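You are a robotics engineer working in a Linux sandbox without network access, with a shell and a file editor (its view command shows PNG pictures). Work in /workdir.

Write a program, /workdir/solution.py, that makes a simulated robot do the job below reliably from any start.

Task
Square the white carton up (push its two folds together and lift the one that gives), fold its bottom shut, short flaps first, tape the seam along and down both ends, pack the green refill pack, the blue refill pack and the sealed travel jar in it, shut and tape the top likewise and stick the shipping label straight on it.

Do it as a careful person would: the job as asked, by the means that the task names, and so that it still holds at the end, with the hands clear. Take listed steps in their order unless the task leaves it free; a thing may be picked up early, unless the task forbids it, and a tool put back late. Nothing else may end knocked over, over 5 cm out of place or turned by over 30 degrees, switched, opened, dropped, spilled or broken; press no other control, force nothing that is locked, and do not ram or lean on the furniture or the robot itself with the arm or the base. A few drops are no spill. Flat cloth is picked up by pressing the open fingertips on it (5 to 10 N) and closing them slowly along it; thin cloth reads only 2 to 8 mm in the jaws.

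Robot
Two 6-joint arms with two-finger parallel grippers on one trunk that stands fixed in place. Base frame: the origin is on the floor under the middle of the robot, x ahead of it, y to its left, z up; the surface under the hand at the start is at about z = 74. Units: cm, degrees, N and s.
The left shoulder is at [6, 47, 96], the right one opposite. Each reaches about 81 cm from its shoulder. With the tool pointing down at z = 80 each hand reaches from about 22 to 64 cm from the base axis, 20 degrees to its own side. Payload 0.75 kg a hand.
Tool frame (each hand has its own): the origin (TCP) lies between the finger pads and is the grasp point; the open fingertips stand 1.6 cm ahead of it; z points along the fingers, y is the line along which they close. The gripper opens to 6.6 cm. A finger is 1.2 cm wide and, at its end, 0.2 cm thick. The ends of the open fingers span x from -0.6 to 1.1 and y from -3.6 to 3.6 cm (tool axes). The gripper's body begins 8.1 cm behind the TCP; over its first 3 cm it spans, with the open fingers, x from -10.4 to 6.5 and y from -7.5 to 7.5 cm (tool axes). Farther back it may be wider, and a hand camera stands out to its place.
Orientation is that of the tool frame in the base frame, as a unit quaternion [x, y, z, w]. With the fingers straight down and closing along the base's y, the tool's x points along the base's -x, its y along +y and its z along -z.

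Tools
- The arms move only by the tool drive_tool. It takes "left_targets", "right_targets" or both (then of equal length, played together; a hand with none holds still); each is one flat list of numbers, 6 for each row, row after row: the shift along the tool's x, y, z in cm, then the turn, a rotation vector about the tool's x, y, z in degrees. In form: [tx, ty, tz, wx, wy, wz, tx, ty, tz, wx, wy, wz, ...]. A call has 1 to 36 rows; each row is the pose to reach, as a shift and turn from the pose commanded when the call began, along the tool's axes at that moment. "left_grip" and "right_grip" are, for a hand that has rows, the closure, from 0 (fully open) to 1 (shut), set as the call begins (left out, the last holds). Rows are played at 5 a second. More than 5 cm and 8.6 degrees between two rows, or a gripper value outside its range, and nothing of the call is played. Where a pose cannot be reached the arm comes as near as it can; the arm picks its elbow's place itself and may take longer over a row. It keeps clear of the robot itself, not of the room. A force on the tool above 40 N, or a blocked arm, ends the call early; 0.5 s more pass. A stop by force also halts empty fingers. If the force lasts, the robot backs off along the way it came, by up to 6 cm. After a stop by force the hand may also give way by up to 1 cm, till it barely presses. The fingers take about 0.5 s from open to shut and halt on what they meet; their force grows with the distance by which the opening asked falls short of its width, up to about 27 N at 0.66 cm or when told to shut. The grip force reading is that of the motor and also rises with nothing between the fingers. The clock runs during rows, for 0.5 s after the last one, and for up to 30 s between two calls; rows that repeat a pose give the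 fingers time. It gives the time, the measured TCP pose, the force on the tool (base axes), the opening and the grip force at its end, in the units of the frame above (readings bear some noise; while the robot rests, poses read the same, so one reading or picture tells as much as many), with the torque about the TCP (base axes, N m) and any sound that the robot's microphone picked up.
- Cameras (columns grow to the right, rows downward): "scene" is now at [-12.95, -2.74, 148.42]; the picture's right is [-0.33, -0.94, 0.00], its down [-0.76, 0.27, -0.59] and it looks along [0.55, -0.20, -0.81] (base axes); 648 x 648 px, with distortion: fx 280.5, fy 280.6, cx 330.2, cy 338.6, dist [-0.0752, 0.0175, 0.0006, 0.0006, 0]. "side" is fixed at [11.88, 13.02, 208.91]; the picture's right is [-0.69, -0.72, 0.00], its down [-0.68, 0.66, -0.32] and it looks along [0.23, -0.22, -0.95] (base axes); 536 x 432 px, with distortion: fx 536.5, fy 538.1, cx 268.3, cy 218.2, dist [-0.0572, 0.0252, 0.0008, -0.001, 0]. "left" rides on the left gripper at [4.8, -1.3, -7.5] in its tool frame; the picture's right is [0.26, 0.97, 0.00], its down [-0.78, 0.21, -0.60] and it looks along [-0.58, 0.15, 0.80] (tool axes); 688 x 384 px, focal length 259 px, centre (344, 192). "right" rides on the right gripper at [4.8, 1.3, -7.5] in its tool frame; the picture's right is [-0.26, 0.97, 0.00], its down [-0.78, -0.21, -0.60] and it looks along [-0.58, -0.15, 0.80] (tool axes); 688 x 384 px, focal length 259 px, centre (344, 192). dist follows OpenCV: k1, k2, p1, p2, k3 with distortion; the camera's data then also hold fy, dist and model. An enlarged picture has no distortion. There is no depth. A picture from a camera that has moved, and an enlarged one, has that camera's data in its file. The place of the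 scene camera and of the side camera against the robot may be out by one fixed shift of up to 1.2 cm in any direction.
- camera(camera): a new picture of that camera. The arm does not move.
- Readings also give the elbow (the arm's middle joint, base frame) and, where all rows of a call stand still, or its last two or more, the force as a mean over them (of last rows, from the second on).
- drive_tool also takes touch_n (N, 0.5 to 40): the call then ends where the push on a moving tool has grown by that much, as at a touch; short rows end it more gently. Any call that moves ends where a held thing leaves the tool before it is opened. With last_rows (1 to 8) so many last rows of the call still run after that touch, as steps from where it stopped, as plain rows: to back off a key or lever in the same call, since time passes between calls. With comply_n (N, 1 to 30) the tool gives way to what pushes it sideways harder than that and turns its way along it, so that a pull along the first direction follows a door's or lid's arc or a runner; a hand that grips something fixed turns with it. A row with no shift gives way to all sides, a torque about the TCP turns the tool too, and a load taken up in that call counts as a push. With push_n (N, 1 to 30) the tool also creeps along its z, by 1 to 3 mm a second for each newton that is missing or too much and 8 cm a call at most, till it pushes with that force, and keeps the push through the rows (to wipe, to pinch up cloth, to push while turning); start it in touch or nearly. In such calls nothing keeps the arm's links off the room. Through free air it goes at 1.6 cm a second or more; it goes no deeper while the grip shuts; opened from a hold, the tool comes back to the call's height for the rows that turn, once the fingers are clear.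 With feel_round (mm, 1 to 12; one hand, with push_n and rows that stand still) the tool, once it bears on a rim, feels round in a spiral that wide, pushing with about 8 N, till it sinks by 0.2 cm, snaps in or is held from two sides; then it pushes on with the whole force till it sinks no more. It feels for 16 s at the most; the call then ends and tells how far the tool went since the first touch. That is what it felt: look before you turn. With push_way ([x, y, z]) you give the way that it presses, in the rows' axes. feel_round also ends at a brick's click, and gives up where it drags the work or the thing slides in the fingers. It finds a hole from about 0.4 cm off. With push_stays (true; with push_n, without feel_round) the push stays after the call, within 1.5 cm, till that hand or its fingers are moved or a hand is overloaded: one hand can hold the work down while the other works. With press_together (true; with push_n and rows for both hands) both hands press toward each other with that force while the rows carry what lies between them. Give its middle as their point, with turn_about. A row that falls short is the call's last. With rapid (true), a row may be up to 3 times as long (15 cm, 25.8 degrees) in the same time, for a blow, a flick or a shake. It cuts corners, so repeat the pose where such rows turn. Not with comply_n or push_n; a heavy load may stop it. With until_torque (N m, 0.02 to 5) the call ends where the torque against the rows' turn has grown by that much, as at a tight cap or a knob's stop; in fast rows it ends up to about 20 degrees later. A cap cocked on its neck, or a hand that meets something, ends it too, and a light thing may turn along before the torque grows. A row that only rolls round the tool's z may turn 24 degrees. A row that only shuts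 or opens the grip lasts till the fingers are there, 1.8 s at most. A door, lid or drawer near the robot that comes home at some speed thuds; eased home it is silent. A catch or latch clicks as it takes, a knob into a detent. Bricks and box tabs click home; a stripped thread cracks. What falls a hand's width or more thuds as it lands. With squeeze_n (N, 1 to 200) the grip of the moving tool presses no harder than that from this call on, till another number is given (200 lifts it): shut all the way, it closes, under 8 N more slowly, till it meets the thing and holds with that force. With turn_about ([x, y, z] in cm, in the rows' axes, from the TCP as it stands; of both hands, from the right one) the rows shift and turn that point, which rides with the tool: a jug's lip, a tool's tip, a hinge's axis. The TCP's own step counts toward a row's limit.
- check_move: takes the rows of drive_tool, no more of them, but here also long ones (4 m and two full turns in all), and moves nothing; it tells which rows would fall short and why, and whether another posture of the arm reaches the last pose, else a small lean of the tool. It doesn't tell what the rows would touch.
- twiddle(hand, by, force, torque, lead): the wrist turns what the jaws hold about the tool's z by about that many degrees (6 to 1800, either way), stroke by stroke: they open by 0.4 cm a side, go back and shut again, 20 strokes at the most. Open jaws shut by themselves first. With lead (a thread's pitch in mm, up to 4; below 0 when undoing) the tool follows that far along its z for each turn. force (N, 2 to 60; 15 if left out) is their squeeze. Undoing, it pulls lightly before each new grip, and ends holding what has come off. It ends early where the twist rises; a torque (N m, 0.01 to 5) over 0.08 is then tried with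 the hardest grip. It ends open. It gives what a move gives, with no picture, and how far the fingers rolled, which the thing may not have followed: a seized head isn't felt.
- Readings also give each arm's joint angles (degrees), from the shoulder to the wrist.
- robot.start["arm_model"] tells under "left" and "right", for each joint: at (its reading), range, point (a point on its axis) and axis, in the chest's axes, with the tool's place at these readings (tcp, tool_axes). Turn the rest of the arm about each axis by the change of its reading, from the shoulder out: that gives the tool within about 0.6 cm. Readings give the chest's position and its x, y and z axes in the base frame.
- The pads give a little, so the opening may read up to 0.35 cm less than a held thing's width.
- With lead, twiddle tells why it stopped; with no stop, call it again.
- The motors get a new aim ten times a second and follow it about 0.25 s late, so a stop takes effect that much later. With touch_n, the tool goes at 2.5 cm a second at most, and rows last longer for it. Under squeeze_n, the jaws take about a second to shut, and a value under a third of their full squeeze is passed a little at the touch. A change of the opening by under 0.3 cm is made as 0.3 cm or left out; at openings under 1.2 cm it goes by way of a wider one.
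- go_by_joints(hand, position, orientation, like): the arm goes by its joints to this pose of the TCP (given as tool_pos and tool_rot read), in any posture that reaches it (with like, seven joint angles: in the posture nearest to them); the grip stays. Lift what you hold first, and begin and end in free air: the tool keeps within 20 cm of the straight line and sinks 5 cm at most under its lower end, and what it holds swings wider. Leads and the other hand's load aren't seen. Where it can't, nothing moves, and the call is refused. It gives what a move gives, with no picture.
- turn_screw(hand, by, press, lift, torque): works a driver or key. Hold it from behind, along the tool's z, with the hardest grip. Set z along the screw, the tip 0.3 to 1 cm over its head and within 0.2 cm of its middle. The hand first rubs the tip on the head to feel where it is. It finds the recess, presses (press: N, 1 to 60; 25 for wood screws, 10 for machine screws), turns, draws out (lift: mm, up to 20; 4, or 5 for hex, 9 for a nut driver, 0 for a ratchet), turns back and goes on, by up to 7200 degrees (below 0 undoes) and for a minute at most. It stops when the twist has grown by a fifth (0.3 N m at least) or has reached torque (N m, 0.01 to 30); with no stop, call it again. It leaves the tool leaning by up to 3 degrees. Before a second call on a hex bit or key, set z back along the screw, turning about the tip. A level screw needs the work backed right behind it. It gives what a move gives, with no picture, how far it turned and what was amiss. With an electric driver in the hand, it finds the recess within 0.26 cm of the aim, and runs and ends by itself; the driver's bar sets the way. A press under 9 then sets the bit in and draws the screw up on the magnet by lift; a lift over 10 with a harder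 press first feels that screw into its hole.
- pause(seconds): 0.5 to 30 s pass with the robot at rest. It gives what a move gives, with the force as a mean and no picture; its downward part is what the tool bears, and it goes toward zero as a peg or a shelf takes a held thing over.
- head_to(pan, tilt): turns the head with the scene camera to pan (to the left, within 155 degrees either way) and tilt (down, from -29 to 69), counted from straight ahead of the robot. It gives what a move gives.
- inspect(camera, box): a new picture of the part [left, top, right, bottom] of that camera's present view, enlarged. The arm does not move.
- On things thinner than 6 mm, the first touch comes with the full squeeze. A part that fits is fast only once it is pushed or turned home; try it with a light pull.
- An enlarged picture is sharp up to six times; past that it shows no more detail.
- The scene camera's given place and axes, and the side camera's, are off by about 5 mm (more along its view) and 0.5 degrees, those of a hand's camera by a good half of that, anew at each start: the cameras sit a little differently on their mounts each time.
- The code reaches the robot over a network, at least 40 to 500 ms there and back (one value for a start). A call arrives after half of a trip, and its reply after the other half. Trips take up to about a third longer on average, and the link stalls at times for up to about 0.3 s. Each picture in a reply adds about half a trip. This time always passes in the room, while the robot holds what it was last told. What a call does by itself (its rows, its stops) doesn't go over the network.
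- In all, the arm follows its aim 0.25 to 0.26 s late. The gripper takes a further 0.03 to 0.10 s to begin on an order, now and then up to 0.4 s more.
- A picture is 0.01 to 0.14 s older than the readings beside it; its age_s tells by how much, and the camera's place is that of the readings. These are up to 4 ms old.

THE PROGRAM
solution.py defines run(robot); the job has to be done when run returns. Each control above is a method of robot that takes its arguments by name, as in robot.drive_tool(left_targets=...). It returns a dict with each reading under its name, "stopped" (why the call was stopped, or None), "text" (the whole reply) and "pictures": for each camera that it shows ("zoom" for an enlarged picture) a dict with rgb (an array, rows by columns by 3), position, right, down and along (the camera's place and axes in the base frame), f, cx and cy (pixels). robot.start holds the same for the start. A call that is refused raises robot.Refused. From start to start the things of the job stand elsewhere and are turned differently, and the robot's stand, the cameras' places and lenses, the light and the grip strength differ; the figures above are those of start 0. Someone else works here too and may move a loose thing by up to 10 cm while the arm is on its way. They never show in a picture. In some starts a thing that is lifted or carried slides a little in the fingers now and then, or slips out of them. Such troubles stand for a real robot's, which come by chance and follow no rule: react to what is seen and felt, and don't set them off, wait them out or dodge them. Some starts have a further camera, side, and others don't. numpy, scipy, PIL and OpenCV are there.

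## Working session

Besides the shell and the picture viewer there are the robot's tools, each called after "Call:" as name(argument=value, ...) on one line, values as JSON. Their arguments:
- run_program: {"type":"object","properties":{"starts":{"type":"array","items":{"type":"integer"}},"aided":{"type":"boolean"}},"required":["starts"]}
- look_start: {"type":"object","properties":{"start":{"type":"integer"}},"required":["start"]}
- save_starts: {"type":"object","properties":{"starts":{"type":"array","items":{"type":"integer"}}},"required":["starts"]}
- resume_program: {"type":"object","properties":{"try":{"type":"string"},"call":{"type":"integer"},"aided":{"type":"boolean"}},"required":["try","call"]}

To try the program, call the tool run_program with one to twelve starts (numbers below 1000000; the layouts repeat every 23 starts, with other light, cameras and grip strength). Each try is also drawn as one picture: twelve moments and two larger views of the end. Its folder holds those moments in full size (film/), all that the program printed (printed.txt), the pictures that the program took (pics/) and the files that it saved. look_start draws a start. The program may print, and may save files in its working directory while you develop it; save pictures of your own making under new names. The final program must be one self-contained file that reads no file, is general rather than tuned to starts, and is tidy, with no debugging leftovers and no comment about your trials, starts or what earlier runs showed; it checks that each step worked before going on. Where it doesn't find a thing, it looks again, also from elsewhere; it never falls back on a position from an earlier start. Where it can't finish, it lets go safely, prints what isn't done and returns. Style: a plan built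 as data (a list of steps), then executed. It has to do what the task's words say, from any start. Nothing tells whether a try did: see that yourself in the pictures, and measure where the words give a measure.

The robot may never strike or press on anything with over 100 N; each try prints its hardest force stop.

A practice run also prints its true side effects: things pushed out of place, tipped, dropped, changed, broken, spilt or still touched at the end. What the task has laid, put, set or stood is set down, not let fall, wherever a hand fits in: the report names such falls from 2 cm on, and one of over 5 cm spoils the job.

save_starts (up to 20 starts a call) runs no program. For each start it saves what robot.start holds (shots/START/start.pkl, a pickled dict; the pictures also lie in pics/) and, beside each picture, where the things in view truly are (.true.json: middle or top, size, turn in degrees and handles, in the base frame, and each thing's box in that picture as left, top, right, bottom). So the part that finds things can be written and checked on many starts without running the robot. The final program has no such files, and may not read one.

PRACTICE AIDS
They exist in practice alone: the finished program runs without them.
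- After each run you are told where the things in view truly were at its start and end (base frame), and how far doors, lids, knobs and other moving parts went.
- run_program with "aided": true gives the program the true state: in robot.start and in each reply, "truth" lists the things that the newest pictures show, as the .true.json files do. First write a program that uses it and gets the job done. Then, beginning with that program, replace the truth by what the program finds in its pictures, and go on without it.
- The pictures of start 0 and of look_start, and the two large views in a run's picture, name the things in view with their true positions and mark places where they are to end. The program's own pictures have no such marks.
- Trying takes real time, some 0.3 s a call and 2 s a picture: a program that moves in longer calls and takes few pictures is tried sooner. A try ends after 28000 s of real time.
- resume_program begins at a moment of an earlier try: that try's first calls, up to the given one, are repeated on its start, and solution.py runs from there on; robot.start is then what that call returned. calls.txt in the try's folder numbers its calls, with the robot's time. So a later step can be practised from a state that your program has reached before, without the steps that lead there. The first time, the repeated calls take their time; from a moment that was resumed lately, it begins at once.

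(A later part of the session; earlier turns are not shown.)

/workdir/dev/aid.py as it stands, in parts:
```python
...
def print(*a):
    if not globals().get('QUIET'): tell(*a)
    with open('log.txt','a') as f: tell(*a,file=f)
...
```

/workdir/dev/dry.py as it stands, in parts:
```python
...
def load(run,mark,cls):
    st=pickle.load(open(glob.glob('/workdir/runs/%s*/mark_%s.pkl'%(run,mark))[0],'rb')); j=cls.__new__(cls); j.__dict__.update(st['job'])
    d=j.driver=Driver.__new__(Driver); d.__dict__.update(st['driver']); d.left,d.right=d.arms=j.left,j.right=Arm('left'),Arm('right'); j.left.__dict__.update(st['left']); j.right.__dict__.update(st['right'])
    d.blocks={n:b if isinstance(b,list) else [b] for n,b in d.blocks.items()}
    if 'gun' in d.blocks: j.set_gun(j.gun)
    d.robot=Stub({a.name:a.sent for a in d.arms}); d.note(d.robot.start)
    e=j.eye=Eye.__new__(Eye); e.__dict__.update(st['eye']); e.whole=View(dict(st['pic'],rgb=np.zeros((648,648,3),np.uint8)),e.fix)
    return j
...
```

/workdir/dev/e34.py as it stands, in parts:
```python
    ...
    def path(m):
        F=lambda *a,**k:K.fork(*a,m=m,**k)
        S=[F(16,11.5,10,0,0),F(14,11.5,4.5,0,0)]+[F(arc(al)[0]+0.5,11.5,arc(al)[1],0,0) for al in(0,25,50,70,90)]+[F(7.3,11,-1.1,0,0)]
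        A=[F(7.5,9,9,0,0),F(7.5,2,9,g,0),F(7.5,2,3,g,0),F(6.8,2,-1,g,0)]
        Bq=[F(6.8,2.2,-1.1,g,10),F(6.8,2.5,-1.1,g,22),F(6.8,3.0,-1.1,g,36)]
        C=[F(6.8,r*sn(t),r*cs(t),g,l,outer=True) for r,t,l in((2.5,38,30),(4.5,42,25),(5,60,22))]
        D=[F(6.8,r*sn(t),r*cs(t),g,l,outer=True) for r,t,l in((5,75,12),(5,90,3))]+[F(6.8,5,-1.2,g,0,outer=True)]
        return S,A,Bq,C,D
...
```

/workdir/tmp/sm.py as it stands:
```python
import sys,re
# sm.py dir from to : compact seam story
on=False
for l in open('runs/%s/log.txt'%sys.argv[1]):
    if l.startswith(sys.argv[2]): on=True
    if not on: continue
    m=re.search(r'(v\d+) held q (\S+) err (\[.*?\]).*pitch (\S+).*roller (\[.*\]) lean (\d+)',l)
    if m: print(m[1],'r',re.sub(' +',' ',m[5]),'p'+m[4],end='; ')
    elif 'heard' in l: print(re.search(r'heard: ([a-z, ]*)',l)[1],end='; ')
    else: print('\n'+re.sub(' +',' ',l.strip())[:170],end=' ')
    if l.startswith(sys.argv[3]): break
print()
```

Call:
run_program(starts=[1186,1190,1194,1193,1192,1191,1179,1176,1182,1184], aided=true)

```text
start 1186: the program ran to its end; ended at 1784 s after 864 calls; force stops 0; side effects: none; picture: runs/154_start1186/film.png
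truly, at the start (base frame, cm): white carton middle [46.9, -30.2, 74.2], turned -77.0 degrees; refill pack middle [35.0, -9.2, 76.0], turned -98.0 degrees; white carton inside top [41.5, -31.4, 81.8], turned -77.0 degrees; refill pack middle [47.3, -4.1, 76.0], turned 80.0 degrees; sealed travel jar middle [50.5, 15.8, 79.1], turned -137.0 degrees; shipping label middle [63.4, -5.2, 81.5], turned -91.0 degrees; white carton left bottom flap middle [36.8, -28.9, 74.8], turned to 0.0 degrees (shut 90.0, open 0.0); white carton front bottom flap middle [37.2, -32.4, 74.2], turned to 0.0 degrees (shut 90.0, open 0.0); white carton left wall middle [46.1, -26.8, 74.8], turned to 2.0 degrees (shut 90.0, open 0.0); label feeder middle [66.0, -5.3, 77.7], turned -91.0 degrees; white carton back bottom flap middle [40.6, -47.0, 75.1], turned to 0.0 degrees (shut 90.0, open 0.0); white carton left top flap middle [55.3, -24.6, 74.8], turned to 0.0 degrees (shut 90.0, open 0.0); white carton back wall middle [50.2, -44.8, 75.1], turned to 178.0 degrees (shut 90.0, open 0.0); white carton front top flap middle [56.5, -28.0, 74.2], turned to 0.0 degrees (shut 90.0, open 0.0)
truly, at the end (base frame, cm): white carton middle [49.1, -16.1, 80.2], turned -51.0 degrees; white carton inside top [43.1, -20.9, 74.8], turned -51.0 degrees; refill pack middle [48.0, -26.4, 76.7], turned 44.0 degrees; sealed travel jar middle [44.5, -19.9, 79.5], turned -96.0 degrees; shipping label middle [46.6, -17.6, 86.5], turned -152.0 degrees; blue tape gun middle [49.7, -62.1, 76.9], turned 11.0 degrees
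truly, parts that move: white carton left bottom flap turns from 90 (shut) to 0 (open) degrees: 0 at the start, 0 to 172 on the way, 89.7 at the end; white carton front bottom flap turns from 90 (shut) to 0 (open) degrees: 0 at the start, 0 to 91.1 on the way, 89.9 at the end; white carton left wall turns from 90 (shut) to 0 (open) degrees: 2 at the start, 2 to 135 on the way, 89.5 at the end; white carton back bottom flap turns from 90 (shut) to 0 (open) degrees: 0 at the start, -7.3 to 91.4 on the way, 89.9 at the end; white carton left top flap turns from 90 (shut) to 0 (open) degrees: 0 at the start, -5.2 to 161.4 on the way, 100.2 at the end; white carton back wall turns from 90 (shut) to 0 (open) degrees: 178 at the start, 45 to 178 on the way, 90.5 at the end; white carton front top flap turns from 90 (shut) to 0 (open) degrees: 0 at the start, -85.1 to 91.1 on the way, 90.9 at the end; white carton back top flap turns from 90 (shut) to 0 (open) degrees: 0 at the start, -0.8 to 91 on the way, 90.5 at the end
TROUBLE 17 pack ('green pack', -1) Trouble('the green pack could not be picked up') [('pack', 2193), ('pick_for_packing', 2155)] call 484
TROUBLE 18 pack ('blue pack', 1) Trouble('the carton is not to be seen') [('follow_standing', 1156), ('see_standing', 2502), ('see_standing', 1149)] call 539
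TROUBLE 31 press_label () Trouble('the label is not straight') [('press_label', 2319)] call 834
TROUBLE 29 take_label () Trouble('the label is not to be seen') [('see_label', 983), ('_fi', 2574), ('find', 946)] call 842
TROUBLE 29 take_label () Trouble('the label is not to be seen') [('see_label', 983), ('_fi', 2574), ('find', 946)] call 850
TROUBLE 29 take_label () Trouble('the label is not to be seen') [('see_label', 983), ('_fi', 2574), ('find', 946)] call 858
end 864 Not done: stick the label on

start 1190: the program ran to its end; ended at 1413 s after 721 calls; force stops 0; side effects: none; picture: runs/154_start1190/film.png
truly, at the start (base frame, cm): refill pack middle [36.1, 2.4, 76.0], turned -91.0 degrees; white carton inside top [43.2, -21.5, 81.8], turned -89.0 degrees; refill pack middle [47.1, 1.5, 76.0], turned -15.0 degrees; sealed travel jar middle [44.9, 25.3, 79.1], turned 49.0 degrees; shipping label middle [60.5, 8.2, 81.5], turned -96.0 degrees; white carton left bottom flap middle [39.1, -18.1, 74.8], turned to 0.0 degrees (shut 90.0, open 0.0); white carton front bottom flap middle [38.8, -21.6, 74.2], turned to 0.0 degrees (shut 90.0, open 0.0); white carton left wall middle [48.6, -17.9, 74.8], turned to 2.0 degrees (shut 90.0, open 0.0); white carton back bottom flap middle [39.2, -36.6, 75.1], turned to 0.0 degrees (shut 90.0, open 0.0); white carton back wall middle [49.0, -36.4, 75.1], turned to 178.0 degrees (shut 90.0, open 0.0); white carton left top flap middle [58.1, -17.6, 74.8], turned to 0.0 degrees (shut 90.0, open 0.0)
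truly, at the end (base frame, cm): white carton middle [47.3, -15.2, 80.2], turned -90.0 degrees; refill pack middle [40.7, -8.5, 76.7], turned 176.0 degrees; white carton inside top [39.6, -15.3, 74.8], turned -90.0 degrees; refill pack middle [40.2, -23.3, 76.7], turned 3.0 degrees; sealed travel jar middle [42.0, -15.9, 79.5], turned 55.0 degrees; shipping label middle [42.6, -14.6, 86.5], turned 177.0 degrees
truly, parts that move: white carton left bottom flap turns from 90 (shut) to 0 (open) degrees: 0 at the start, 0 to 165.3 on the way, 89.7 at the end; white carton front bottom flap turns from 90 (shut) to 0 (open) degrees: 0 at the start, 0 to 90.6 on the way, 90 at the end; white carton left wall turns from 90 (shut) to 0 (open) degrees: 2 at the start, 2 to 135 on the way, 88.9 at the end; white carton back bottom flap turns from 90 (shut) to 0 (open) degrees: 0 at the start, -7.5 to 91 on the way, 90 at the end; white carton back wall turns from 90 (shut) to 0 (open) degrees: 178 at the start, 45 to 178 on the way, 91.1 at the end; white carton left top flap turns from 90 (shut) to 0 (open) degrees: 0 at the start, -2.7 to 160.7 on the way, 98 at the end; white carton front top flap turns from 90 (shut) to 0 (open) degrees: 0 at the start, -65.6 to 91 on the way, 90.7 at the end; white carton back top flap turns from 90 (shut) to 0 (open) degrees: 0 at the start, -1.4 to 90.8 on the way, 90.6 at the end
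TROUBLE 18 pack ('blue pack', 1) Trouble('the blue pack has slipped out of the hand') [('travel', 443), ('play', 2473), ('play', 313)] call 413
end 721 The carton is packed, taped and labelled.

start 1194: the program ran to its end; ended at 1566 s after 751 calls; force stops 0; side effects: none; picture: runs/154_start1194/film.png
truly, at the start (base frame, cm): white carton middle [44.1, -21.1, 74.2], turned -76.0 degrees; refill pack middle [41.7, -1.7, 76.0], turned -27.0 degrees; white carton inside top [38.8, -22.4, 81.8], turned -76.0 degrees; refill pack middle [39.7, 24.7, 76.0], turned -168.0 degrees; sealed travel jar middle [44.0, 9.8, 79.1], turned -98.0 degrees; shipping label middle [56.5, 0.2, 81.5], turned -78.0 degrees; white carton left bottom flap middle [34.0, -20.1, 74.8], turned to 0.0 degrees (shut 90.0, open 0.0); white carton front bottom flap middle [34.5, -23.6, 74.2], turned to 0.0 degrees (shut 90.0, open 0.0); white carton left wall middle [43.2, -17.7, 74.8], turned to 2.0 degrees (shut 90.0, open 0.0); white carton back bottom flap middle [38.3, -38.1, 75.1], turned to 0.0 degrees (shut 90.0, open 0.0); white carton left top flap middle [52.4, -15.3, 74.8], turned to 0.0 degrees (shut 90.0, open 0.0); white carton back wall middle [47.8, -35.6, 75.1], turned to 178.0 degrees (shut 90.0, open 0.0)
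truly, at the end (base frame, cm): white carton middle [48.0, -17.4, 80.2], turned -51.0 degrees; refill pack middle [35.9, -17.1, 76.7], turned 40.0 degrees; white carton inside top [42.1, -22.3, 74.8], turned -51.0 degrees; refill pack middle [48.0, -27.3, 76.7], turned 44.0 degrees; sealed travel jar middle [43.8, -20.5, 79.5], turned -61.0 degrees; shipping label middle [44.1, -19.6, 86.5], turned -147.0 degrees
truly, parts that move: white carton left bottom flap turns from 90 (shut) to 0 (open) degrees: 0 at the start, 0 to 166.8 on the way, 89.7 at the end; white carton front bottom flap turns from 90 (shut) to 0 (open) degrees: 0 at the start, 0 to 90.8 on the way, 90 at the end; white carton left wall turns from 90 (shut) to 0 (open) degrees: 2 at the start, 2 to 135 on the way, 89 at the end; white carton back bottom flap turns from 90 (shut) to 0 (open) degrees: 0 at the start, -2 to 91.3 on the way, 90 at the end; white carton left top flap turns from 90 (shut) to 0 (open) degrees: 0 at the start, -3.4 to 161.2 on the way, 96.9 at the end; white carton back wall turns from 90 (shut) to 0 (open) degrees: 178 at the start, 45 to 178 on the way, 91 at the end; white carton front top flap turns from 90 (shut) to 0 (open) degrees: 0 at the start, -78.3 to 91 on the way, 90.6 at the end; white carton back top flap turns from 90 (shut) to 0 (open) degrees: 0 at the start, -2.4 to 90.8 on the way, 90.6 at the end
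TROUBLE 31 press_label () Trouble('the label is not straight') [('press_label', 2319)] call 721
TROUBLE 29 take_label () Trouble('the label is not to be seen') [('see_label', 983), ('_fi', 2574), ('find', 946)] call 729
TROUBLE 29 take_label () Trouble('the label is not to be seen') [('see_label', 983), ('_fi', 2574), ('find', 946)] call 737
TROUBLE 29 take_label () Trouble('the label is not to be seen') [('see_label', 983), ('_fi', 2574), ('find', 946)] call 745
end 751 Not done: stick the label on

start 1193: the program ran to its end; ended at 1555 s after 687 calls; force stops 1, the hardest at 40 N; side effects: none; picture: runs/154_start1193/film.png
truly, at the start (base frame, cm): white carton middle [34.3, -27.7, 74.2], turned -76.0 degrees; refill pack middle [25.2, 10.7, 76.0], turned -135.0 degrees; white carton inside top [29.0, -29.0, 81.8], turned -76.0 degrees; refill pack middle [27.7, -3.8, 76.0], turned -168.0 degrees; sealed travel jar middle [37.9, 23.2, 79.1], turned -118.0 degrees; shipping label middle [42.4, -0.1, 81.5], turned -73.0 degrees; label feeder middle [44.9, 0.6, 77.7], turned -73.0 degrees; white carton left top flap middle [42.7, -22.0, 74.8], turned to 0.0 degrees (shut 90.0, open 0.0); white carton left bottom flap middle [24.3, -26.6, 74.8], turned to 0.0 degrees (shut 90.0, open 0.0); white carton left wall middle [33.5, -24.3, 74.8], turned to 2.0 degrees (shut 90.0, open 0.0); white carton front bottom flap middle [24.7, -30.1, 74.2], turned to 0.0 degrees (shut 90.0, open 0.0); white carton front top flap middle [43.9, -25.3, 74.2], turned to 0.0 degrees (shut 90.0, open 0.0); white carton back bottom flap middle [28.3, -44.6, 75.1], turned to 0.0 degrees (shut 90.0, open 0.0); white carton back wall middle [37.9,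 -42.3, 75.1], turned to 178.0 degrees (shut 90.0, open 0.0)
truly, at the end (base frame, cm): white carton middle [36.1, -10.3, 80.3], turned -92.0 degrees; refill pack middle [29.1, -2.7, 76.8], turned -8.0 degrees; white carton inside top [28.4, -10.0, 74.8], turned -92.0 degrees; refill pack middle [28.1, -16.9, 76.7], turned 0.0 degrees; sealed travel jar middle [30.3, -10.2, 79.5], turned -121.0 degrees; shipping label middle [29.4, 4.9, 74.0], turned -74.0 degrees
truly, parts that move: white carton left top flap turns from 90 (shut) to 0 (open) degrees: 0 at the start, -1 to 160.5 on the way, 95.8 at the end; white carton left bottom flap turns from 90 (shut) to 0 (open) degrees: 0 at the start, 0 to 172 on the way, 89.7 at the end; white carton left wall turns from 90 (shut) to 0 (open) degrees: 2 at the start, 2 to 135 on the way, 89.5 at the end; white carton front bottom flap turns from 90 (shut) to 0 (open) degrees: 0 at the start, 0 to 91.3 on the way, 90 at the end; white carton front top flap turns from 90 (shut) to 0 (open) degrees: 0 at the start, -84.9 to 91.2 on the way, 53.9 at the end; white carton back bottom flap turns from 90 (shut) to 0 (open) degrees: 0 at the start, -5.2 to 91.5 on the way, 90.1 at the end; white carton back wall turns from 90 (shut) to 0 (open) degrees: 178 at the start, 45 to 178 on the way, 90.5 at the end; white carton back top flap turns from 90 (shut) to 0 (open) degrees: 0 at the start, -3 to 90.8 on the way, 53.3 at the end
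TROUBLE 23 reach_wall () Trouble('the tape gun is not to be seen in the hand') [('see_roller', 1886), ('_shg', 2520), ('see_held_gun', 1073)] call 498
TROUBLE 23 reach_wall () Trouble('the tape gun is not to be seen in the hand') [('see_roller', 1886), ('_shg', 2520), ('see_held_gun', 1073)] call 553
TROUBLE 23 reach_wall () Trouble('the roller does not get to its place') [('reach_wall', 1921), ('centre_roller', 1912)] call 638
TROUBLE 21 shut_long_flaps () Trouble('the near flap does not fold') [('shut_long_flaps', 1780), ('fold_long_flaps', 1770)] call 678
end 687 Not done: shut and tape the top; stick the label on

start 1192: the program ran to its end; ended at 1925 s after 836 calls; force stops 2, the hardest at 40 N; side effects: none; picture: runs/154_start1192/film.png
truly, at the start (base frame, cm): white carton middle [41.1, -24.4, 74.2], turned -88.0 degrees; refill pack middle [29.1, 13.2, 76.0], turned -68.0 degrees; white carton inside top [35.6, -24.6, 81.8], turned -88.0 degrees; refill pack middle [24.8, -4.4, 76.0], turned 132.0 degrees; sealed travel jar middle [51.0, 10.7, 79.1], turned 162.0 degrees; shipping label middle [48.6, -3.2, 81.5], turned -82.0 degrees; white carton left bottom flap middle [31.5, -21.1, 74.8], turned to 0.0 degrees (shut 90.0, open 0.0); label feeder middle [51.1, -2.9, 77.7], turned -82.0 degrees; white carton front bottom flap middle [31.2, -24.7, 74.2], turned to 0.0 degrees (shut 90.0, open 0.0); white carton left wall middle [41.0, -20.9, 74.8], turned to 2.0 degrees (shut 90.0, open 0.0); white carton back bottom flap middle [31.6, -39.7, 75.1], turned to 0.0 degrees (shut 90.0, open 0.0); white carton back wall middle [41.5, -39.4, 75.1], turned to 178.0 degrees (shut 90.0, open 0.0); white carton left top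 flap middle [50.5, -20.6, 74.8], turned to 0.0 degrees (shut 90.0, open 0.0); white carton front top flap middle [51.0, -24.1, 74.2], turned to 0.0 degrees (shut 90.0, open 0.0); white carton back top flap middle [51.4, -39.1, 75.1], turned to 0.0 degrees (shut 90.0, open 0.0)
truly, at the end (base frame, cm): white carton middle [43.2, -21.1, 80.2], turned -67.0 degrees; refill pack middle [32.1, -18.6, 76.7], turned 17.0 degrees; white carton inside top [36.1, -24.1, 74.8], turned -67.0 degrees; refill pack middle [39.9, -30.8, 76.7], turned -151.0 degrees; sealed travel jar middle [37.8, -24.0, 79.5], turned -171.0 degrees; shipping label middle [38.5, -22.8, 86.5], turned -161.0 degrees; blue tape gun middle [46.4, -64.4, 76.9], turned -10.0 degrees
truly, parts that move: white carton left bottom flap turns from 90 (shut) to 0 (open) degrees: 0 at the start, 0 to 172 on the way, 89.7 at the end; white carton front bottom flap turns from 90 (shut) to 0 (open) degrees: 0 at the start, -1.3 to 90.9 on the way, 90 at the end; white carton left wall turns from 90 (shut) to 0 (open) degrees: 2 at the start, 2 to 135 on the way, 88.8 at the end; white carton back bottom flap turns from 90 (shut) to 0 (open) degrees: 0 at the start, -6.9 to 91.3 on the way, 90 at the end; white carton back wall turns from 90 (shut) to 0 (open) degrees: 178 at the start, 45 to 178 on the way, 91.2 at the end; white carton left top flap turns from 90 (shut) to 0 (open) degrees: 0 at the start, 0 to 161.7 on the way, 97.8 at the end; white carton front top flap turns from 90 (shut) to 0 (open) degrees: 0 at the start, -89.6 to 91 on the way, 90.6 at the end; white carton back top flap turns from 90 (shut) to 0 (open) degrees: 0 at the start, -3.3 to 90.8 on the way, 90.1 at the end
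TROUBLE 25 tape_top () Trouble('the left arm cannot reach far enough') [('lines', 326), ('play', 2473), ('play', 293)] call 583
end 836 The carton is packed, taped and labelled.

start 1191: the program ran to its end; ended at 1452 s after 728 calls; force stops 0; side effects: none; picture: runs/154_start1191/film.png
truly, at the start (base frame, cm): white carton middle [32.3, -8.5, 74.2], turned -80.0 degrees; refill pack middle [31.3, 12.2, 76.0], turned -168.0 degrees; white carton inside top [27.0, -9.5, 81.8], turned -80.0 degrees; refill pack middle [24.9, 40.0, 76.0], turned 179.0 degrees; sealed travel jar middle [31.0, 32.4, 79.1], turned -84.0 degrees; shipping label middle [47.2, 11.5, 81.5], turned -94.0 degrees; label feeder middle [49.8, 11.3, 77.7], turned -94.0 degrees; white carton left wall middle [31.7, -5.0, 74.8], turned to 2.0 degrees (shut 90.0, open 0.0); white carton left bottom flap middle [22.4, -6.7, 74.8], turned to 0.0 degrees (shut 90.0, open 0.0); white carton front bottom flap middle [22.6, -10.3, 74.2], turned to 0.0 degrees (shut 90.0, open 0.0); white carton left top flap middle [41.0, -3.3, 74.8], turned to 0.0 degrees (shut 90.0, open 0.0); white carton front top flap middle [42.1, -6.7, 74.2], turned to 0.0 degrees (shut 90.0, open 0.0); white carton back wall middle [35.0, -23.2, 75.1], turned to 178.0 degrees (shut 90.0, open 0.0); white carton back bottom flap middle [25.3, -25.0, 75.1], turned to 0.0 degrees (shut 90.0, open 0.0); white carton back top flap middle [44.7, -21.5, 75.1], turned to 0.0 degrees (shut 90.0, open 0.0)
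truly, at the end (base frame, cm): white carton middle [38.0, -12.8, 80.2], turned -98.0 degrees; refill pack middle [31.9, -5.2, 76.7], turned -13.0 degrees; white carton inside top [30.4, -11.7, 74.8], turned -98.0 degrees; refill pack middle [29.9, -19.4, 76.7], turned 178.0 degrees; sealed travel jar middle [32.4, -12.6, 79.5], turned -90.0 degrees; shipping label middle [33.1, -12.0, 86.5], turned 171.0 degrees
truly, parts that move: white carton left wall turns from 90 (shut) to 0 (open) degrees: 2 at the start, 2 to 135 on the way, 88.7 at the end; white carton left bottom flap turns from 90 (shut) to 0 (open) degrees: 0 at the start, 0 to 172 on the way, 89.7 at the end; white carton front bottom flap turns from 90 (shut) to 0 (open) degrees: 0 at the start, -1.5 to 90.9 on the way, 90 at the end; white carton left top flap turns from 90 (shut) to 0 (open) degrees: 0 at the start, 0 to 161.2 on the way, 98.1 at the end; white carton front top flap turns from 90 (shut) to 0 (open) degrees: 0 at the start, -68.3 to 91 on the way, 90.7 at the end; white carton back wall turns from 90 (shut) to 0 (open) degrees: 178 at the start, 45 to 178 on the way, 91.3 at the end; white carton back bottom flap turns from 90 (shut) to 0 (open) degrees: 0 at the start, -8.3 to 91.2 on the way, 90 at the end; white carton back top flap turns from 90 (shut) to 0 (open) degrees: 0 at the start, -2.9 to 90.7 on the way, 90.6 at the end
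end 728 The carton is packed, taped and labelled.

start 1179: the program ran to its end; ended at 1266 s after 508 calls; force stops 0; side effects: none; picture: runs/154_start1179/film.png
truly, at the start (base frame, cm): refill pack middle [32.7, -15.0, 76.0], turned -104.0 degrees; white carton inside top [48.2, -18.2, 81.8], turned -92.0 degrees; refill pack middle [31.2, -0.3, 76.0], turned -91.0 degrees; sealed travel jar middle [32.5, 17.5, 79.1], turned 90.0 degrees; shipping label middle [52.8, 2.6, 81.5], turned -59.0 degrees; label feeder middle [55.0, 3.9, 77.7], turned -59.0 degrees; white carton left bottom flap middle [44.3, -14.5, 74.8], turned to 0.0 degrees (shut 90.0, open 0.0); white carton back bottom flap middle [43.1, -33.0, 75.1], turned to 0.0 degrees (shut 90.0, open 0.0); white carton front bottom flap middle [43.7, -18.0, 74.2], turned to 0.0 degrees (shut 90.0, open 0.0); white carton left wall middle [53.8, -14.9, 74.8], turned to 2.0 degrees (shut 90.0, open 0.0); white carton back wall middle [53.0, -33.4, 75.1], turned to 178.0 degrees (shut 90.0, open 0.0); white carton left top flap middle [63.3, -15.3, 74.8], turned to 0.0 degrees (shut 90.0, open 0.0)
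truly, at the end (base frame, cm): white carton middle [36.4, -0.5, 89.5], turned -123.0 degrees; refill pack middle [31.7, 25.7, 76.0], turned -180.0 degrees; white carton inside top [41.0, -3.4, 81.9], turned -123.0 degrees; refill pack middle [47.2, 33.9, 76.0], turned -1.0 degrees; sealed travel jar middle [59.4, 34.3, 79.1], turned 90.0 degrees; shipping label middle [52.8, 2.6, 81.5], turned -59.0 degrees
truly, parts that move: white carton left bottom flap turns from 90 (shut) to 0 (open) degrees: 0 at the start, 0 to 172 on the way, 97.2 at the end; white carton back bottom flap turns from 90 (shut) to 0 (open) degrees: 0 at the start, -6 to 91.4 on the way, 90.2 at the end; white carton front bottom flap turns from 90 (shut) to 0 (open) degrees: 0 at the start, 0 to 91.1 on the way, 90.6 at the end; white carton left wall turns from 90 (shut) to 0 (open) degrees: 2 at the start, 2 to 135 on the way, 89.4 at the end; white carton back wall turns from 90 (shut) to 0 (open) degrees: 178 at the start, 45 to 178 on the way, 90.6 at the end; white carton left top flap turns from 90 (shut) to 0 (open) degrees: 0 at the start, -3.6 to 5.4 on the way, 1.1 at the end; white carton front top flap turns from 90 (shut) to 0 (open) degrees: 0 at the start, -59.6 to 20.4 on the way, 4.1 at the end; white carton right bottom flap turns from 90 (shut) to 0 (open) degrees: -0 at the start, -0 to 172 on the way, 100.1 at the end
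TROUBLE 16 spread_flap () Trouble('the carton is not to be seen') [('spread_flap', 2137), ('see_standing', 2502), ('see_standing', 1149)] call 369
TROUBLE 16 spread_flap () Trouble('the far flap does not stay spread') [('spread_flap', 2140)] call 452
TROUBLE 16 spread_flap () Trouble('the right arm was stopped on its way') [('set_right', 1705), ('slide_carton', 2241), ('travel', 445)] call 486
TROUBLE 16 spread_flap () Trouble('the right arm was stopped on its way') [('set_right', 1705), ('slide_carton', 2241), ('travel', 445)] call 498
end 508 Not done: spread its far flap; pack the green refill pack; pack the blue refill pack; pack the trave

start 1176: the program ran to its end; ended at 1871 s after 908 calls; force stops 1, the hardest at 40 N; side effects: none; picture: runs/154_start1176/film.png
truly, at the start (base frame, cm): white carton middle [35.8, -19.7, 74.2], turned -62.0 degrees; refill pack middle [25.8, 7.2, 76.0], turned -91.0 degrees; white carton inside top [30.9, -22.2, 81.8], turned -62.0 degrees; refill pack middle [38.8, 6.8, 76.0], turned -30.0 degrees; sealed travel jar middle [35.7, 29.3, 79.1], turned -63.0 degrees; shipping label middle [51.6, 11.4, 81.5], turned -92.0 degrees; label feeder middle [54.2, 11.3, 77.7], turned -92.0 degrees; white carton left top flap middle [42.5, -12.1, 74.8], turned to 0.0 degrees (shut 90.0, open 0.0); white carton left wall middle [34.1, -16.6, 74.8], turned to 2.0 degrees (shut 90.0, open 0.0); white carton front top flap middle [44.5, -15.0, 74.2], turned to 0.0 degrees (shut 90.0, open 0.0); white carton left bottom flap middle [25.7, -21.0, 74.8], turned to 0.0 degrees (shut 90.0, open 0.0); white carton front bottom flap middle [27.0, -24.3, 74.2], turned to 0.0 degrees (shut 90.0, open 0.0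); white carton back bottom flap middle [34.1, -37.5, 75.1], turned to 0.0 degrees (shut 90.0, open 0.0); white carton back wall middle [42.8, -32.9, 75.1], turned to 178.0 degrees (shut 90.0, open 0.0); white carton back top flap middle [51.5, -28.2, 75.1], turned to 0.0 degrees (shut 90.0, open 0.0)
truly, at the end (base frame, cm): white carton middle [41.2, -8.7, 80.2], turned -86.0 degrees; refill pack middle [33.6, -2.4, 76.7], turned 2.0 degrees; white carton inside top [33.6, -9.3, 74.8], turned -86.0 degrees; refill pack middle [34.8, -16.2, 76.7], turned 11.0 degrees; sealed travel jar middle [35.5, -9.2, 79.5], turned -60.0 degrees; shipping label middle [36.6, -9.0, 86.5], turned -175.0 degrees; blue tape gun middle [41.5, -53.9, 76.9], turned 18.0 degrees
truly, parts that move: white carton left top flap turns from 90 (shut) to 0 (open) degrees: 0 at the start, 0 to 161.1 on the way, 98.1 at the end; white carton left wall turns from 90 (shut) to 0 (open) degrees: 2 at the start, 2 to 135 on the way, 89.5 at the end; white carton front top flap turns from 90 (shut) to 0 (open) degrees: 0 at the start, -91.2 to 91.1 on the way, 90.8 at the end; white carton left bottom flap turns from 90 (shut) to 0 (open) degrees: 0 at the start, 0 to 172 on the way, 89.7 at the end; white carton front bottom flap turns from 90 (shut) to 0 (open) degrees: 0 at the start, -1.4 to 91.2 on the way, 89.9 at the end; white carton back bottom flap turns from 90 (shut) to 0 (open) degrees: 0 at the start, -8 to 91.3 on the way, 89.9 at the end; white carton back wall turns from 90 (shut) to 0 (open) degrees: 178 at the start, 45 to 178 on the way, 90.5 at the end; white carton back top flap turns from 90 (shut) to 0 (open) degrees: 0 at the start, -3.6 to 90.9 on the way, 90.6 at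 the end
TROUBLE 11 tape_top () Trouble('the left arm cannot reach far enough') [('lines', 326), ('play', 2473), ('play', 293)] call 257
TROUBLE 25 tape_top () Trouble('the left arm cannot reach far enough') [('lines', 326), ('play', 2473), ('play', 293)] call 629
TROUBLE 23 reach_wall () Trouble('the tape gun is not to be seen in the hand') [('see_roller', 1886), ('_shg', 2520), ('see_held_gun', 1073)] call 692
end 908 The carton is packed, taped and labelled.

start 1182: the program ran to its end; ended at 1590 s after 735 calls; force stops 0; side effects: none; picture: runs/154_start1182/film.png
truly, at the start (base frame, cm): white carton middle [38.2, -26.2, 74.2], turned -88.0 degrees; refill pack middle [28.3, 16.8, 76.0], turned 0.0 degrees; white carton inside top [32.8, -26.4, 81.8], turned -88.0 degrees; refill pack middle [27.9, -0.2, 76.0], turned -112.0 degrees; sealed travel jar middle [54.3, -9.1, 79.1], turned -112.0 degrees; shipping label middle [53.4, 5.5, 81.5], turned -98.0 degrees; label feeder middle [55.9, 5.2, 77.7], turned -98.0 degrees; white carton left bottom flap middle [28.6, -23.0, 74.8], turned to 0.0 degrees (shut 90.0, open 0.0); white carton left wall middle [38.1, -22.7, 74.8], turned to 2.0 degrees (shut 90.0, open 0.0); white carton front bottom flap middle [28.3, -26.5, 74.2], turned to 0.0 degrees (shut 90.0, open 0.0); white carton left top flap middle [47.6, -22.4, 74.8], turned to 0.0 degrees (shut 90.0, open 0.0); white carton back bottom flap middle [28.8, -41.5, 75.1], turned to 0.0 degrees (shut 90.0, open 0.0); white carton front top flap middle [48.1, -25.9, 74.2], turned to 0.0 degrees (shut 90.0, open 0.0); white carton back wall middle [38.7, -41.2, 75.1], turned to 178.0 degrees (shut 90.0, open 0.0)
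truly, at the end (base frame, cm): white carton middle [39.1, -12.4, 80.2], turned -94.0 degrees; refill pack middle [31.3, -6.1, 76.7], turned -4.0 degrees; refill pack middle [32.1, -20.0, 76.7], turned -1.0 degrees; sealed travel jar middle [33.8, -12.9, 79.5], turned -115.0 degrees; shipping label middle [34.3, -12.1, 86.4], turned 177.0 degrees; blue tape gun middle [44.2, -64.7, 76.9], turned 24.0 degrees
truly, parts that move: white carton left bottom flap turns from 90 (shut) to 0 (open) degrees: 0 at the start, 0 to 172 on the way, 89.7 at the end; white carton left wall turns from 90 (shut) to 0 (open) degrees: 2 at the start, 2 to 135 on the way, 89.7 at the end; white carton front bottom flap turns from 90 (shut) to 0 (open) degrees: 0 at the start, -1.5 to 91.4 on the way, 90 at the end; white carton left top flap turns from 90 (shut) to 0 (open) degrees: 0 at the start, 0 to 172 on the way, 104.3 at the end; white carton back bottom flap turns from 90 (shut) to 0 (open) degrees: 0 at the start, -7.6 to 91.5 on the way, 90 at the end; white carton front top flap turns from 90 (shut) to 0 (open) degrees: 0 at the start, -82.1 to 91.4 on the way, 91.2 at the end; white carton back wall turns from 90 (shut) to 0 (open) degrees: 178 at the start, 45 to 178 on the way, 90.3 at the end; white carton back top flap turns from 90 (shut) to 0 (open) degrees: 0 at the start, -11.4 to 91.4 on the way, 90.7 at the end
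end 735 The carton is packed, taped and labelled.

start 1184: the program ran to its end; ended at 1446 s after 709 calls; force stops 0; side effects: none; picture: runs/154_start1184/film.png
truly, at the start (base frame, cm): white carton middle [43.4, -14.4, 74.2], turned -58.0 degrees; refill pack middle [31.0, 13.0, 76.0], turned -87.0 degrees; white carton inside top [38.8, -17.3, 81.8], turned -58.0 degrees; refill pack middle [41.4, 11.3, 76.0], turned -112.0 degrees; sealed travel jar middle [37.3, 26.9, 79.1], turned 25.0 degrees; shipping label middle [54.6, 11.3, 81.5], turned -80.0 degrees; white carton left bottom flap middle [33.5, -16.5, 74.8], turned to 0.0 degrees (shut 90.0, open 0.0); white carton front bottom flap middle [35.0, -19.6, 74.2], turned to 0.0 degrees (shut 90.0, open 0.0); white carton left wall middle [41.5, -11.4, 74.8], turned to 2.0 degrees (shut 90.0, open 0.0); white carton back bottom flap middle [42.9, -32.4, 75.1], turned to 0.0 degrees (shut 90.0, open 0.0); white carton back wall middle [51.3, -27.1, 75.1], turned to 178.0 degrees (shut 90.0, open 0.0); white carton left top flap middle [49.6, -6.4, 74.8], turned to 0.0 degrees (shut 90.0, open 0.0); white carton front top flap middle [51.8, -9.2, 74.2], turned to 0.0 degrees (shut 90.0, open 0.0); white carton back top flap middle [59.7, -21.9, 75.1], turned to 0.0 degrees (shut 90.0, open 0.0); label feeder middle [57.1, 11.8, 77.7], turned -80.0 degrees
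truly, at the end (base frame, cm): white carton middle [42.4, -12.7, 80.2], turned -90.0 degrees; refill pack middle [35.6, -5.9, 76.7], turned -5.0 degrees; white carton inside top [34.7, -12.7, 74.8], turned -90.0 degrees; refill pack middle [35.6, -20.3, 76.7], turned 5.0 degrees; sealed travel jar middle [36.8, -13.4, 79.5], turned 24.0 degrees; shipping label middle [38.0, -11.9, 86.5], turned 176.0 degrees
truly, parts that move: white carton left bottom flap turns from 90 (shut) to 0 (open) degrees: 0 at the start, 0 to 172 on the way, 89.7 at the end; white carton front bottom flap turns from 90 (shut) to 0 (open) degrees: 0 at the start, 0 to 91.4 on the way, 90 at the end; white carton left wall turns from 90 (shut) to 0 (open) degrees: 2 at the start, 2 to 135 on the way, 89.6 at the end; white carton back bottom flap turns from 90 (shut) to 0 (open) degrees: 0 at the start, -3.4 to 91.4 on the way, 90 at the end; white carton back wall turns from 90 (shut) to 0 (open) degrees: 178 at the start, 45 to 178 on the way, 90.4 at the end; white carton left top flap turns from 90 (shut) to 0 (open) degrees: 0 at the start, -1.5 to 162 on the way, 99.5 at the end; white carton front top flap turns from 90 (shut) to 0 (open) degrees: 0 at the start, -77.5 to 91.2 on the way, 90.9 at the end; white carton back top flap turns from 90 (shut) to 0 (open) degrees: 0 at the start, -4.1 to 91.1 on the way, 90.5 at the end
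end 709 The carton is packed, taped and labelled.
```

```bash
cd /workdir; for d in runs/154_*; do echo "== $d"; awk '/^#28 /{p=1} p' $d/log.txt | grep "label\|stuck\|taped" | grep -v "^#\|TROUBLE\|Could" | cut -c1-150 | head -9 | sed 's/  */ /g'; python3 - $d <<'EOF'
import pickle,sys,os
f=sys.argv[1]+'/mark_30.pkl'
if os.path.exists(f): print('swing',pickle.load(open(f,'rb'))['job']['swing'])
EOF
done
```

```text
== runs/154_start1176
 v174 taped (33.3 -9.3 86.3 y-84) q 0.73 10.5 
 v175 taped (33.2 -9.3 86.3 y-84) q 0.68 10.5 || box [ 0.2 0.4 -0. ] y-1 t0 btf=90 ftf=90
 v176 held label q 0.92 (-0.0 0.3 0.0 y-0) true [1. 3.1 6.2] yaw 0.9 tilt 38 z [89.2, 95.8]
 v177 taped (33.2 -9.2 86.3 y-85) q 0.65 10.5 
 v178 stuck (-0.1 3.0 0.3 y1) q 0.80 true [0. 3.4 0.2] yaw 0.3 tilt 1 z [86.4, 86.5]
The carton is packed, taped and labelled.
swing 0
== runs/154_start1179
== runs/154_start1182
 v132 taped (31.6 -12.1 86.3 y-92) q 0.74 10.5 
 v133 taped (31.6 -12.1 86.3 y-92) q 0.71 10.5 || box [ 0. -0.2 -0. ] y-1 t0 btf=90 ftf=91
 v134 held label q 0.70 (0.7 -0.0 0.0 y3) true [1. 3.1 6. ] yaw 0.9 tilt 39 z [89.0, 95.7]
 v135 held label q 0.82 (-1.0 0.2 0.0 y-2) true [0.1 3.1 5.5] yaw -2.1 tilt 39 z [88.4, 95.1]
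 v136 held label q 0.81 (-0.0 0.1 0.0 y0) true [1. 3.1 5.7] yaw -0.1 tilt 39 z [88.5, 95.2]
 v137 taped (31.6 -12.0 86.3 y-93) q 0.68 10.5 
 v138 stuck (-0.0 2.9 0.3 y-0) q 0.84 true [-0. 2.7 0.1] yaw 0.1 tilt 1 z [86.4, 86.5]
The carton is packed, taped and labelled.
swing 0
== runs/154_start1184
 v126 taped (33.1 -13.1 86.3 y-94) q 0.76 10.5 
 v127 taped (33.1 -13.1 86.3 y-94) q 0.76 10.5 || box [-0.2 -0.1 -0. ] y0 t0 btf=90 ftf=90
 v128 taped (35.0 -12.8 86.3 y-89) q 0.72 10.5 
 v129 taped (35.0 -12.8 86.3 y-89) q 0.70 10.5 || box [-0.2 -0. -0. ] y-0 t0 btf=90 ftf=90
 v130 held label q 0.67 (0.8 -0.0 0.0 y6) true [1.1 3. 6.2] yaw 1.4 tilt 39 z [89.1, 95.7]
 v131 held label q 0.75 (-0.1 -0.1 0.0 y-2) true [0.1 3. 5.5] yaw -4.6 tilt 40 z [88.4, 95.1]
 v132 held label q 0.75 (-0.0 0.0 0.0 y-0) true [0.2 3.2 5. ] yaw -3.6 tilt 40 z [87.8, 94.6]
 v133 taped (34.8 -13.0 86.3 y-90) q 0.65 10.5 
 v134 stuck (-0.8 3.1 0.3 y-4) q 0.89 true [-1.1 3.2 0.2] yaw -3.8 tilt 1 z [86.4, 86.5]
swing 0
== runs/154_start1186
 v148 taped (35.8 -15.7 86.3 y-99) q 0.77 10.5 
 v149 taped (35.7 -15.7 86.3 y-99) q 0.77 10.5 || box [-0. 0.1 -0. ] y0 t0 btf=90 ftf=91
 v150 taped (42.9 -21.3 86.3 y-52) q 0.75 10.5 
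 v151 taped (42.9 -21.3 86.3 y-52) q 0.70 10.5 || box [ 0.1 0.2 -0. ] y0 t0 btf=90 ftf=90
 v152 held label q 0.62 (1.2 -0.4 0.0 y3) true [1.2 3.1 5.5] yaw 1.5 tilt 39 z [88.5, 95.2]
 v153 held label q 0.71 (-0.4 -0.2 0.0 y9) true [0.1 3.8 3.8] yaw -1.5 tilt 40 z [86.7, 93.5]
 v154 held label q 0.74 (-0.2 0.3 0.0 y-2) true [0.7 4.2 5.7] yaw -11.5 tilt 39 z [88.5, 95.2]
 v155 held label q 0.67 (0.4 -0.7 0.0 y1) true [0.8 3.8 5. ] yaw -10.5 tilt 39 z [87.9, 94.6]
 v156 taped (43.0 -21.0 86.3 y-52) q 0.61 10.5 
swing 20
== runs/154_start1190
 v132 taped (36.3 -15.9 86.3 y-99) q 0.81 10.5 
 v133 taped (36.4 -15.9 86.3 y-98) q 0.80 10.5 || box [-0.3 -0.2 -0. ] y0 t0 btf=90 ftf=90
 v134 taped (40.0 -15.8 86.3 y-90) q 0.77 10.5 
 v135 taped (40.0 -15.8 86.3 y-90) q 0.74 10.5 || box [-0.4 -0.2 -0. ] y0 t0 btf=90 ftf=90
 v136 held label q 0.81 (0.8 0.3 0.0 y4) true [1.1 3.2 6.3] yaw 0.4 tilt 39 z [89.3, 95.9]
 v137 held label q 0.76 (-0.2 0.1 0.0 y-0) true [-0. 3. 6.] yaw -2.6 tilt 39 z [88.8, 95.5]
 v138 taped (39.8 -15.8 86.3 y-90) q 0.69 10.5 
 v139 stuck (-0.8 3.0 0.3 y-4) q 0.86 true [-1.2 2.8 0.2] yaw -3.1 tilt 1 z [86.4, 86.5]
The carton is packed, taped and labelled.
swing 0
== runs/154_start1191
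 v128 taped (31.8 -11.3 86.3 y-96) q 0.67 10.5 
 v129 taped (31.8 -11.3 86.3 y-96) q 0.65 10.5 || box [ 0.1 -0.6 -0. ] y-0 t0 btf=90 ftf=90
 v130 held label q 0.74 (1.0 -0.1 0.0 y4) true [1.2 2.6 6.5] yaw 0.3 tilt 38 z [89.5, 96.0]
 v131 held label q 0.87 (-0.7 -0.3 0.0 y-3) true [0.2 2.5 6. ] yaw -3.7 tilt 39 z [88.9, 95.5]
 v132 held label q 0.83 (-0.0 0.4 0.0 y0) true [0.9 3.1 5.8] yaw 0.3 tilt 39 z [88.8, 95.3]
 v133 taped (30.9 -11.8 86.3 y-98) q 0.61 10.5 
 v134 stuck (-0.1 2.7 0.3 y-1) q 0.90 true [-0.1 2.2 0.2] yaw -1.1 tilt 1 z [86.4, 86.5]
The carton is packed, taped and labelled.
swing 0
== runs/154_start1192
 v156 taped (34.0 -9.1 86.3 y-87) q 0.69 10.5 
 v157 taped (34.0 -9.2 86.3 y-87) q 0.67 10.5 || box [-0.2 0.2 -0. ] y0 t0 btf=90 ftf=90
 v158 taped (36.2 -24.6 86.3 y-67) q 0.76 10.5 
 v159 taped (36.2 -24.7 86.3 y-67) q 0.74 10.5 || box [-0. 0.3 -0. ] y0 t0 btf=90 ftf=90
 v160 held label q 0.87 (0.7 -0.3 0.0 y3) true [1.2 2.6 6.3] yaw -0.5 tilt 39 z [89.3, 95.8]
 v161 held label q 0.89 (-0.2 0.2 0.0 y-1) true [0.3 3.3 4.8] yaw -2.5 tilt 40 z [87.7, 94.5]
 v162 taped (35.8 -24.3 86.3 y-67) q 0.68 10.5 
 v163 stuck (-0.4 2.7 0.3 y-4) q 0.94 true [-0.3 3. 0.2] yaw -3.9 tilt 1 z [86.4, 86.6]
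The carton is packed, taped and labelled.
swing 10
== runs/154_start1193
== runs/154_start1194
 v131 taped (35.4 -14.0 86.3 y-100) q 0.76 10.5 
 v132 taped (35.4 -14.1 86.3 y-100) q 0.75 10.5 || box [-0.3 0.3 -0. ] y0 t0 btf=90 ftf=90
 v133 taped (42.0 -23.1 86.3 y-51) q 0.71 10.5 
 v134 taped (41.9 -22.9 86.3 y-51) q 0.65 10.5 || box [ 0.2 0.6 -0. ] y1 t0 btf=90 ftf=90
 v135 held label q 0.57 (1.5 -0.6 0.0 y3) true [1. 2.9 6.2] yaw 0.7 tilt 38 z [89.2, 95.7]
 v136 held label q 0.59 (-0.6 -0.4 0.0 y3) true [-0.7 3.2 3.8] yaw -2.3 tilt 40 z [86.6, 93.5]
 v137 held label q 0.64 (0.1 0.8 0.0 y1) true [-0.1 4.1 5.8] yaw -4.3 tilt 39 z [88.6, 95.3]
 v138 held label q 0.61 (0.0 -0.3 0.0 y1) true [-0. 3.5 5.7] yaw -5.3 tilt 39 z [88.5, 95.2]
 v139 taped (41.7 -22.7 86.3 y-51) q 0.60 10.5 
swing 10
```

```bash
cd /workdir; for d in runs/1[345]*; do [ -f $d/log.txt ] && grep -q "held label" $d/log.txt && { echo -n "${d:5} "; grep "held label\| stuck " $d/log.txt | sed -E 's/.*held label q (\S+) \((\S+) (\S+) \S+ y(\S+)\) true \[(.*)\] yaw (\S+) tilt (\S+).*/ q\1 e\4 t\6;/; s/.*stuck \((\S+) (\S+) \S+ y(\S+)\) q (\S+) true \[(.*)\] yaw (\S+).*/ => e\3 t\6/' | tr -d '\n'; echo; }; done | cut -c1-170
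```

```text
132_start1063  q0.72 e2 t-0.6; q0.89 e-3 t-2.6; q0.87 e-0 t-0.6;
137_start1063  q0.72 e3 t-0.6; q0.90 e-3 t-2.6; q0.73 e3 t-0.6;
142_start1107  q0.90 e0 t0.0; => e1 t0.4
142_start1118  q0.74 e2 t0.0; q0.90 e-1 t-1.0; q0.85 e0 t-1.0; => e-1 t-0.1
143_start1129  q0.89 e1 t1.0; => e0 t0.9
143_start1136  q0.74 e2 t-1.0; q0.72 e1 t-2.0; => e-3 t-3.4
143_start1137  q0.87 e-0 t-0.7; => e-1 t-1.7
143_start1144  q0.71 e3 t0.4; q0.70 e0 t-2.6; => e-4 t-3.7
143_start1145  q0.75 e3 t0.0; q0.85 e-3 t-3.0; q0.89 e-1 t-1.0; => e-0 t-0.5
143_start1149  q0.73 e3 t-1.1; q0.77 e0 t-3.1; => e-4 t-3.9
149_start1154  q0.75 e3 t-0.6; q0.88 e-3 t-2.6; q0.84 e-0 t-0.6; => e-0 t0.2
149_start1157  q0.88 e-1 t-1.5; q0.85 e-0 t-0.5; => e-2 t-1.0
149_start1160  q0.79 e0 t0.1; => e-1 t-1.0
154_start1176  q0.92 e-0 t0.9; => e1 t0.3
154_start1182  q0.70 e3 t0.9; q0.82 e-2 t-2.1; q0.81 e0 t-0.1; => e-0 t0.1
154_start1184  q0.67 e6 t1.4; q0.75 e-2 t-4.6; q0.75 e-0 t-3.6; => e-4 t-3.8
154_start1186  q0.62 e3 t1.5; q0.71 e9 t-1.5; q0.74 e-2 t-11.5; q0.67 e1 t-10.5; => e-11 t-10.5
154_start1190  q0.81 e4 t0.4; q0.76 e-0 t-2.6; => e-4 t-3.1
154_start1191  q0.74 e4 t0.3; q0.87 e-3 t-3.7; q0.83 e0 t0.3; => e-1 t-1.1
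154_start1192  q0.87 e3 t-0.5; q0.89 e-1 t-2.5; => e-4 t-3.9
154_start1194  q0.57 e3 t0.7; q0.59 e3 t-2.3; q0.64 e1 t-4.3; q0.61 e1 t-5.3; => e-6 t-5.7
```

```bash
cd /workdir; python3 tmp/sm.py 154_start1179 '#14 ' 'TROUBLE 16 spread_flap () Trouble(.the far' | cut -c1-200 | head -24; ls runs/154_start1179/v0[78]*png | tr '\n' ' ' | sed 's/runs.154_start1179.//g'
```

```text
#14 check_tape done: call 338 t=751 cpu 3 margin 1.0 rss 364 
v59 taped (30.1 -13.0 93.7 y-91) q 0.75 10.5 
v60 taped (30.1 -13.0 93.7 y-91) q 0.76 10.5 || box [-0.3 0.6 -0.3] y1 t2 bbf=91 fbf=91 
v61 carried q 0.47 [-0.7 0.8 0. ] [-0.3 -0. 0.1] true (array([-1.3, 0.7, 0.3]), array([ 1.5, -0.7, 57. ])) 
v62 carried q 0.55 [-0.3 -0.1 0. ] [ 0.1 0. -0.3] true (array([-0.9, -0. , -0. ]), array([ 0.9, -0.9, 57. ])) 
v63 top (34.6 4.8 86.3 y-110) sh 90 [-1. 0. 1. -2.] q 0.53 
#15 turn_over done: call 357 t=805 cpu 6 margin 1.2 rss 364 
v64 top (34.5 4.7 86.3 y-110) sh 90 [-1. 0. 1. -2.] q 0.52 true (34.9 5.2 y-109) z 86.2 tilt 0 sh 90 btf=1 ftf=0 ltf=0 rtf=0 
v65 top (34.5 4.7 86.3 y-110) sh 90 [ -1. 0. 1. -30.] q 0.22 
TROUBLE 16 spread_flap () Trouble('the carton is not to be seen') [('spread_flap', 2137), ('see_standing', 2502), ('see_standing', 1149)] call 369 
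at l tip [ 21.7 52. 106.9] err [ 0. -0. 0.5] F [5.5 1. 3.2] w 5.01 ease 6.9 
at r tip [ 21.9 -70.1 106.2] err [ 0.2 -0.1 -0.2] F [ 5.3 -6.3 2.2] w 2.49 ease 8.4 
Could not spread its far flap: the carton is not to be seen. 
withdrawn right 
withdrawn left 
v67 top (27.1 1.5 86.3 y-89) sh 90 [13. -0. 39. 5.] q 0.30 
v68 top (27.1 1.6 86.3 y-89) sh 90 [13. -0. 39. 5.] q 0.30 true (31.7 1.1 y-88) z 81.8 tilt 90 sh 90 btf=0 ftf=-26 ltf=-1 rtf=0 
v69 top (33.8 5.0 86.3 y-96) sh 90 [13. -0. 39. 5.] q 0.35 
v70 top (33.0 4.9 86.3 y-96) sh 90 [13. -0. 39. 5.] q 0.41 true (39.1 4.8 y-96) z 81.8 tilt 90 sh 90 ftf=-26 ltf=1 rtf=1 
v71 top (32.5 3.4 86.3 y-105) sh 90 [13. -0. 54. -1.] q 0.41 
v72 top (32.9 3.2 86.3 y-106) sh 90 [13. -0. 54. -1.] q 0.37 true (38.0 2.5 y-104) z 81.8 tilt 90 sh 90 ftf=1 ltf=1 rtf=1 
v73 top (31.9 3.6 86.3 y-108) sh 90 [13. -0. 56. -2.] q 0.39 
v74 top (31.9 3.6 86.3 y-108) sh 90 [13. -0. 56. -2.] q 0.32 true (37.4 2.5 y-107) z 81.8 tilt 90 sh 90 ftf=2 ltf=1 rtf=1 
v070_top.png v071_top.png v072_top.png v073_top.png v074_top.png v075_top.png v076_top.png v077_top.png v078_top.png v079_top.png v080_trouble.png v081_top.png v082_top.png v083_top.png v084_top.png v085_top.png v086_trouble.png v087_top.png v088_trouble.png v089_top.png 
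```

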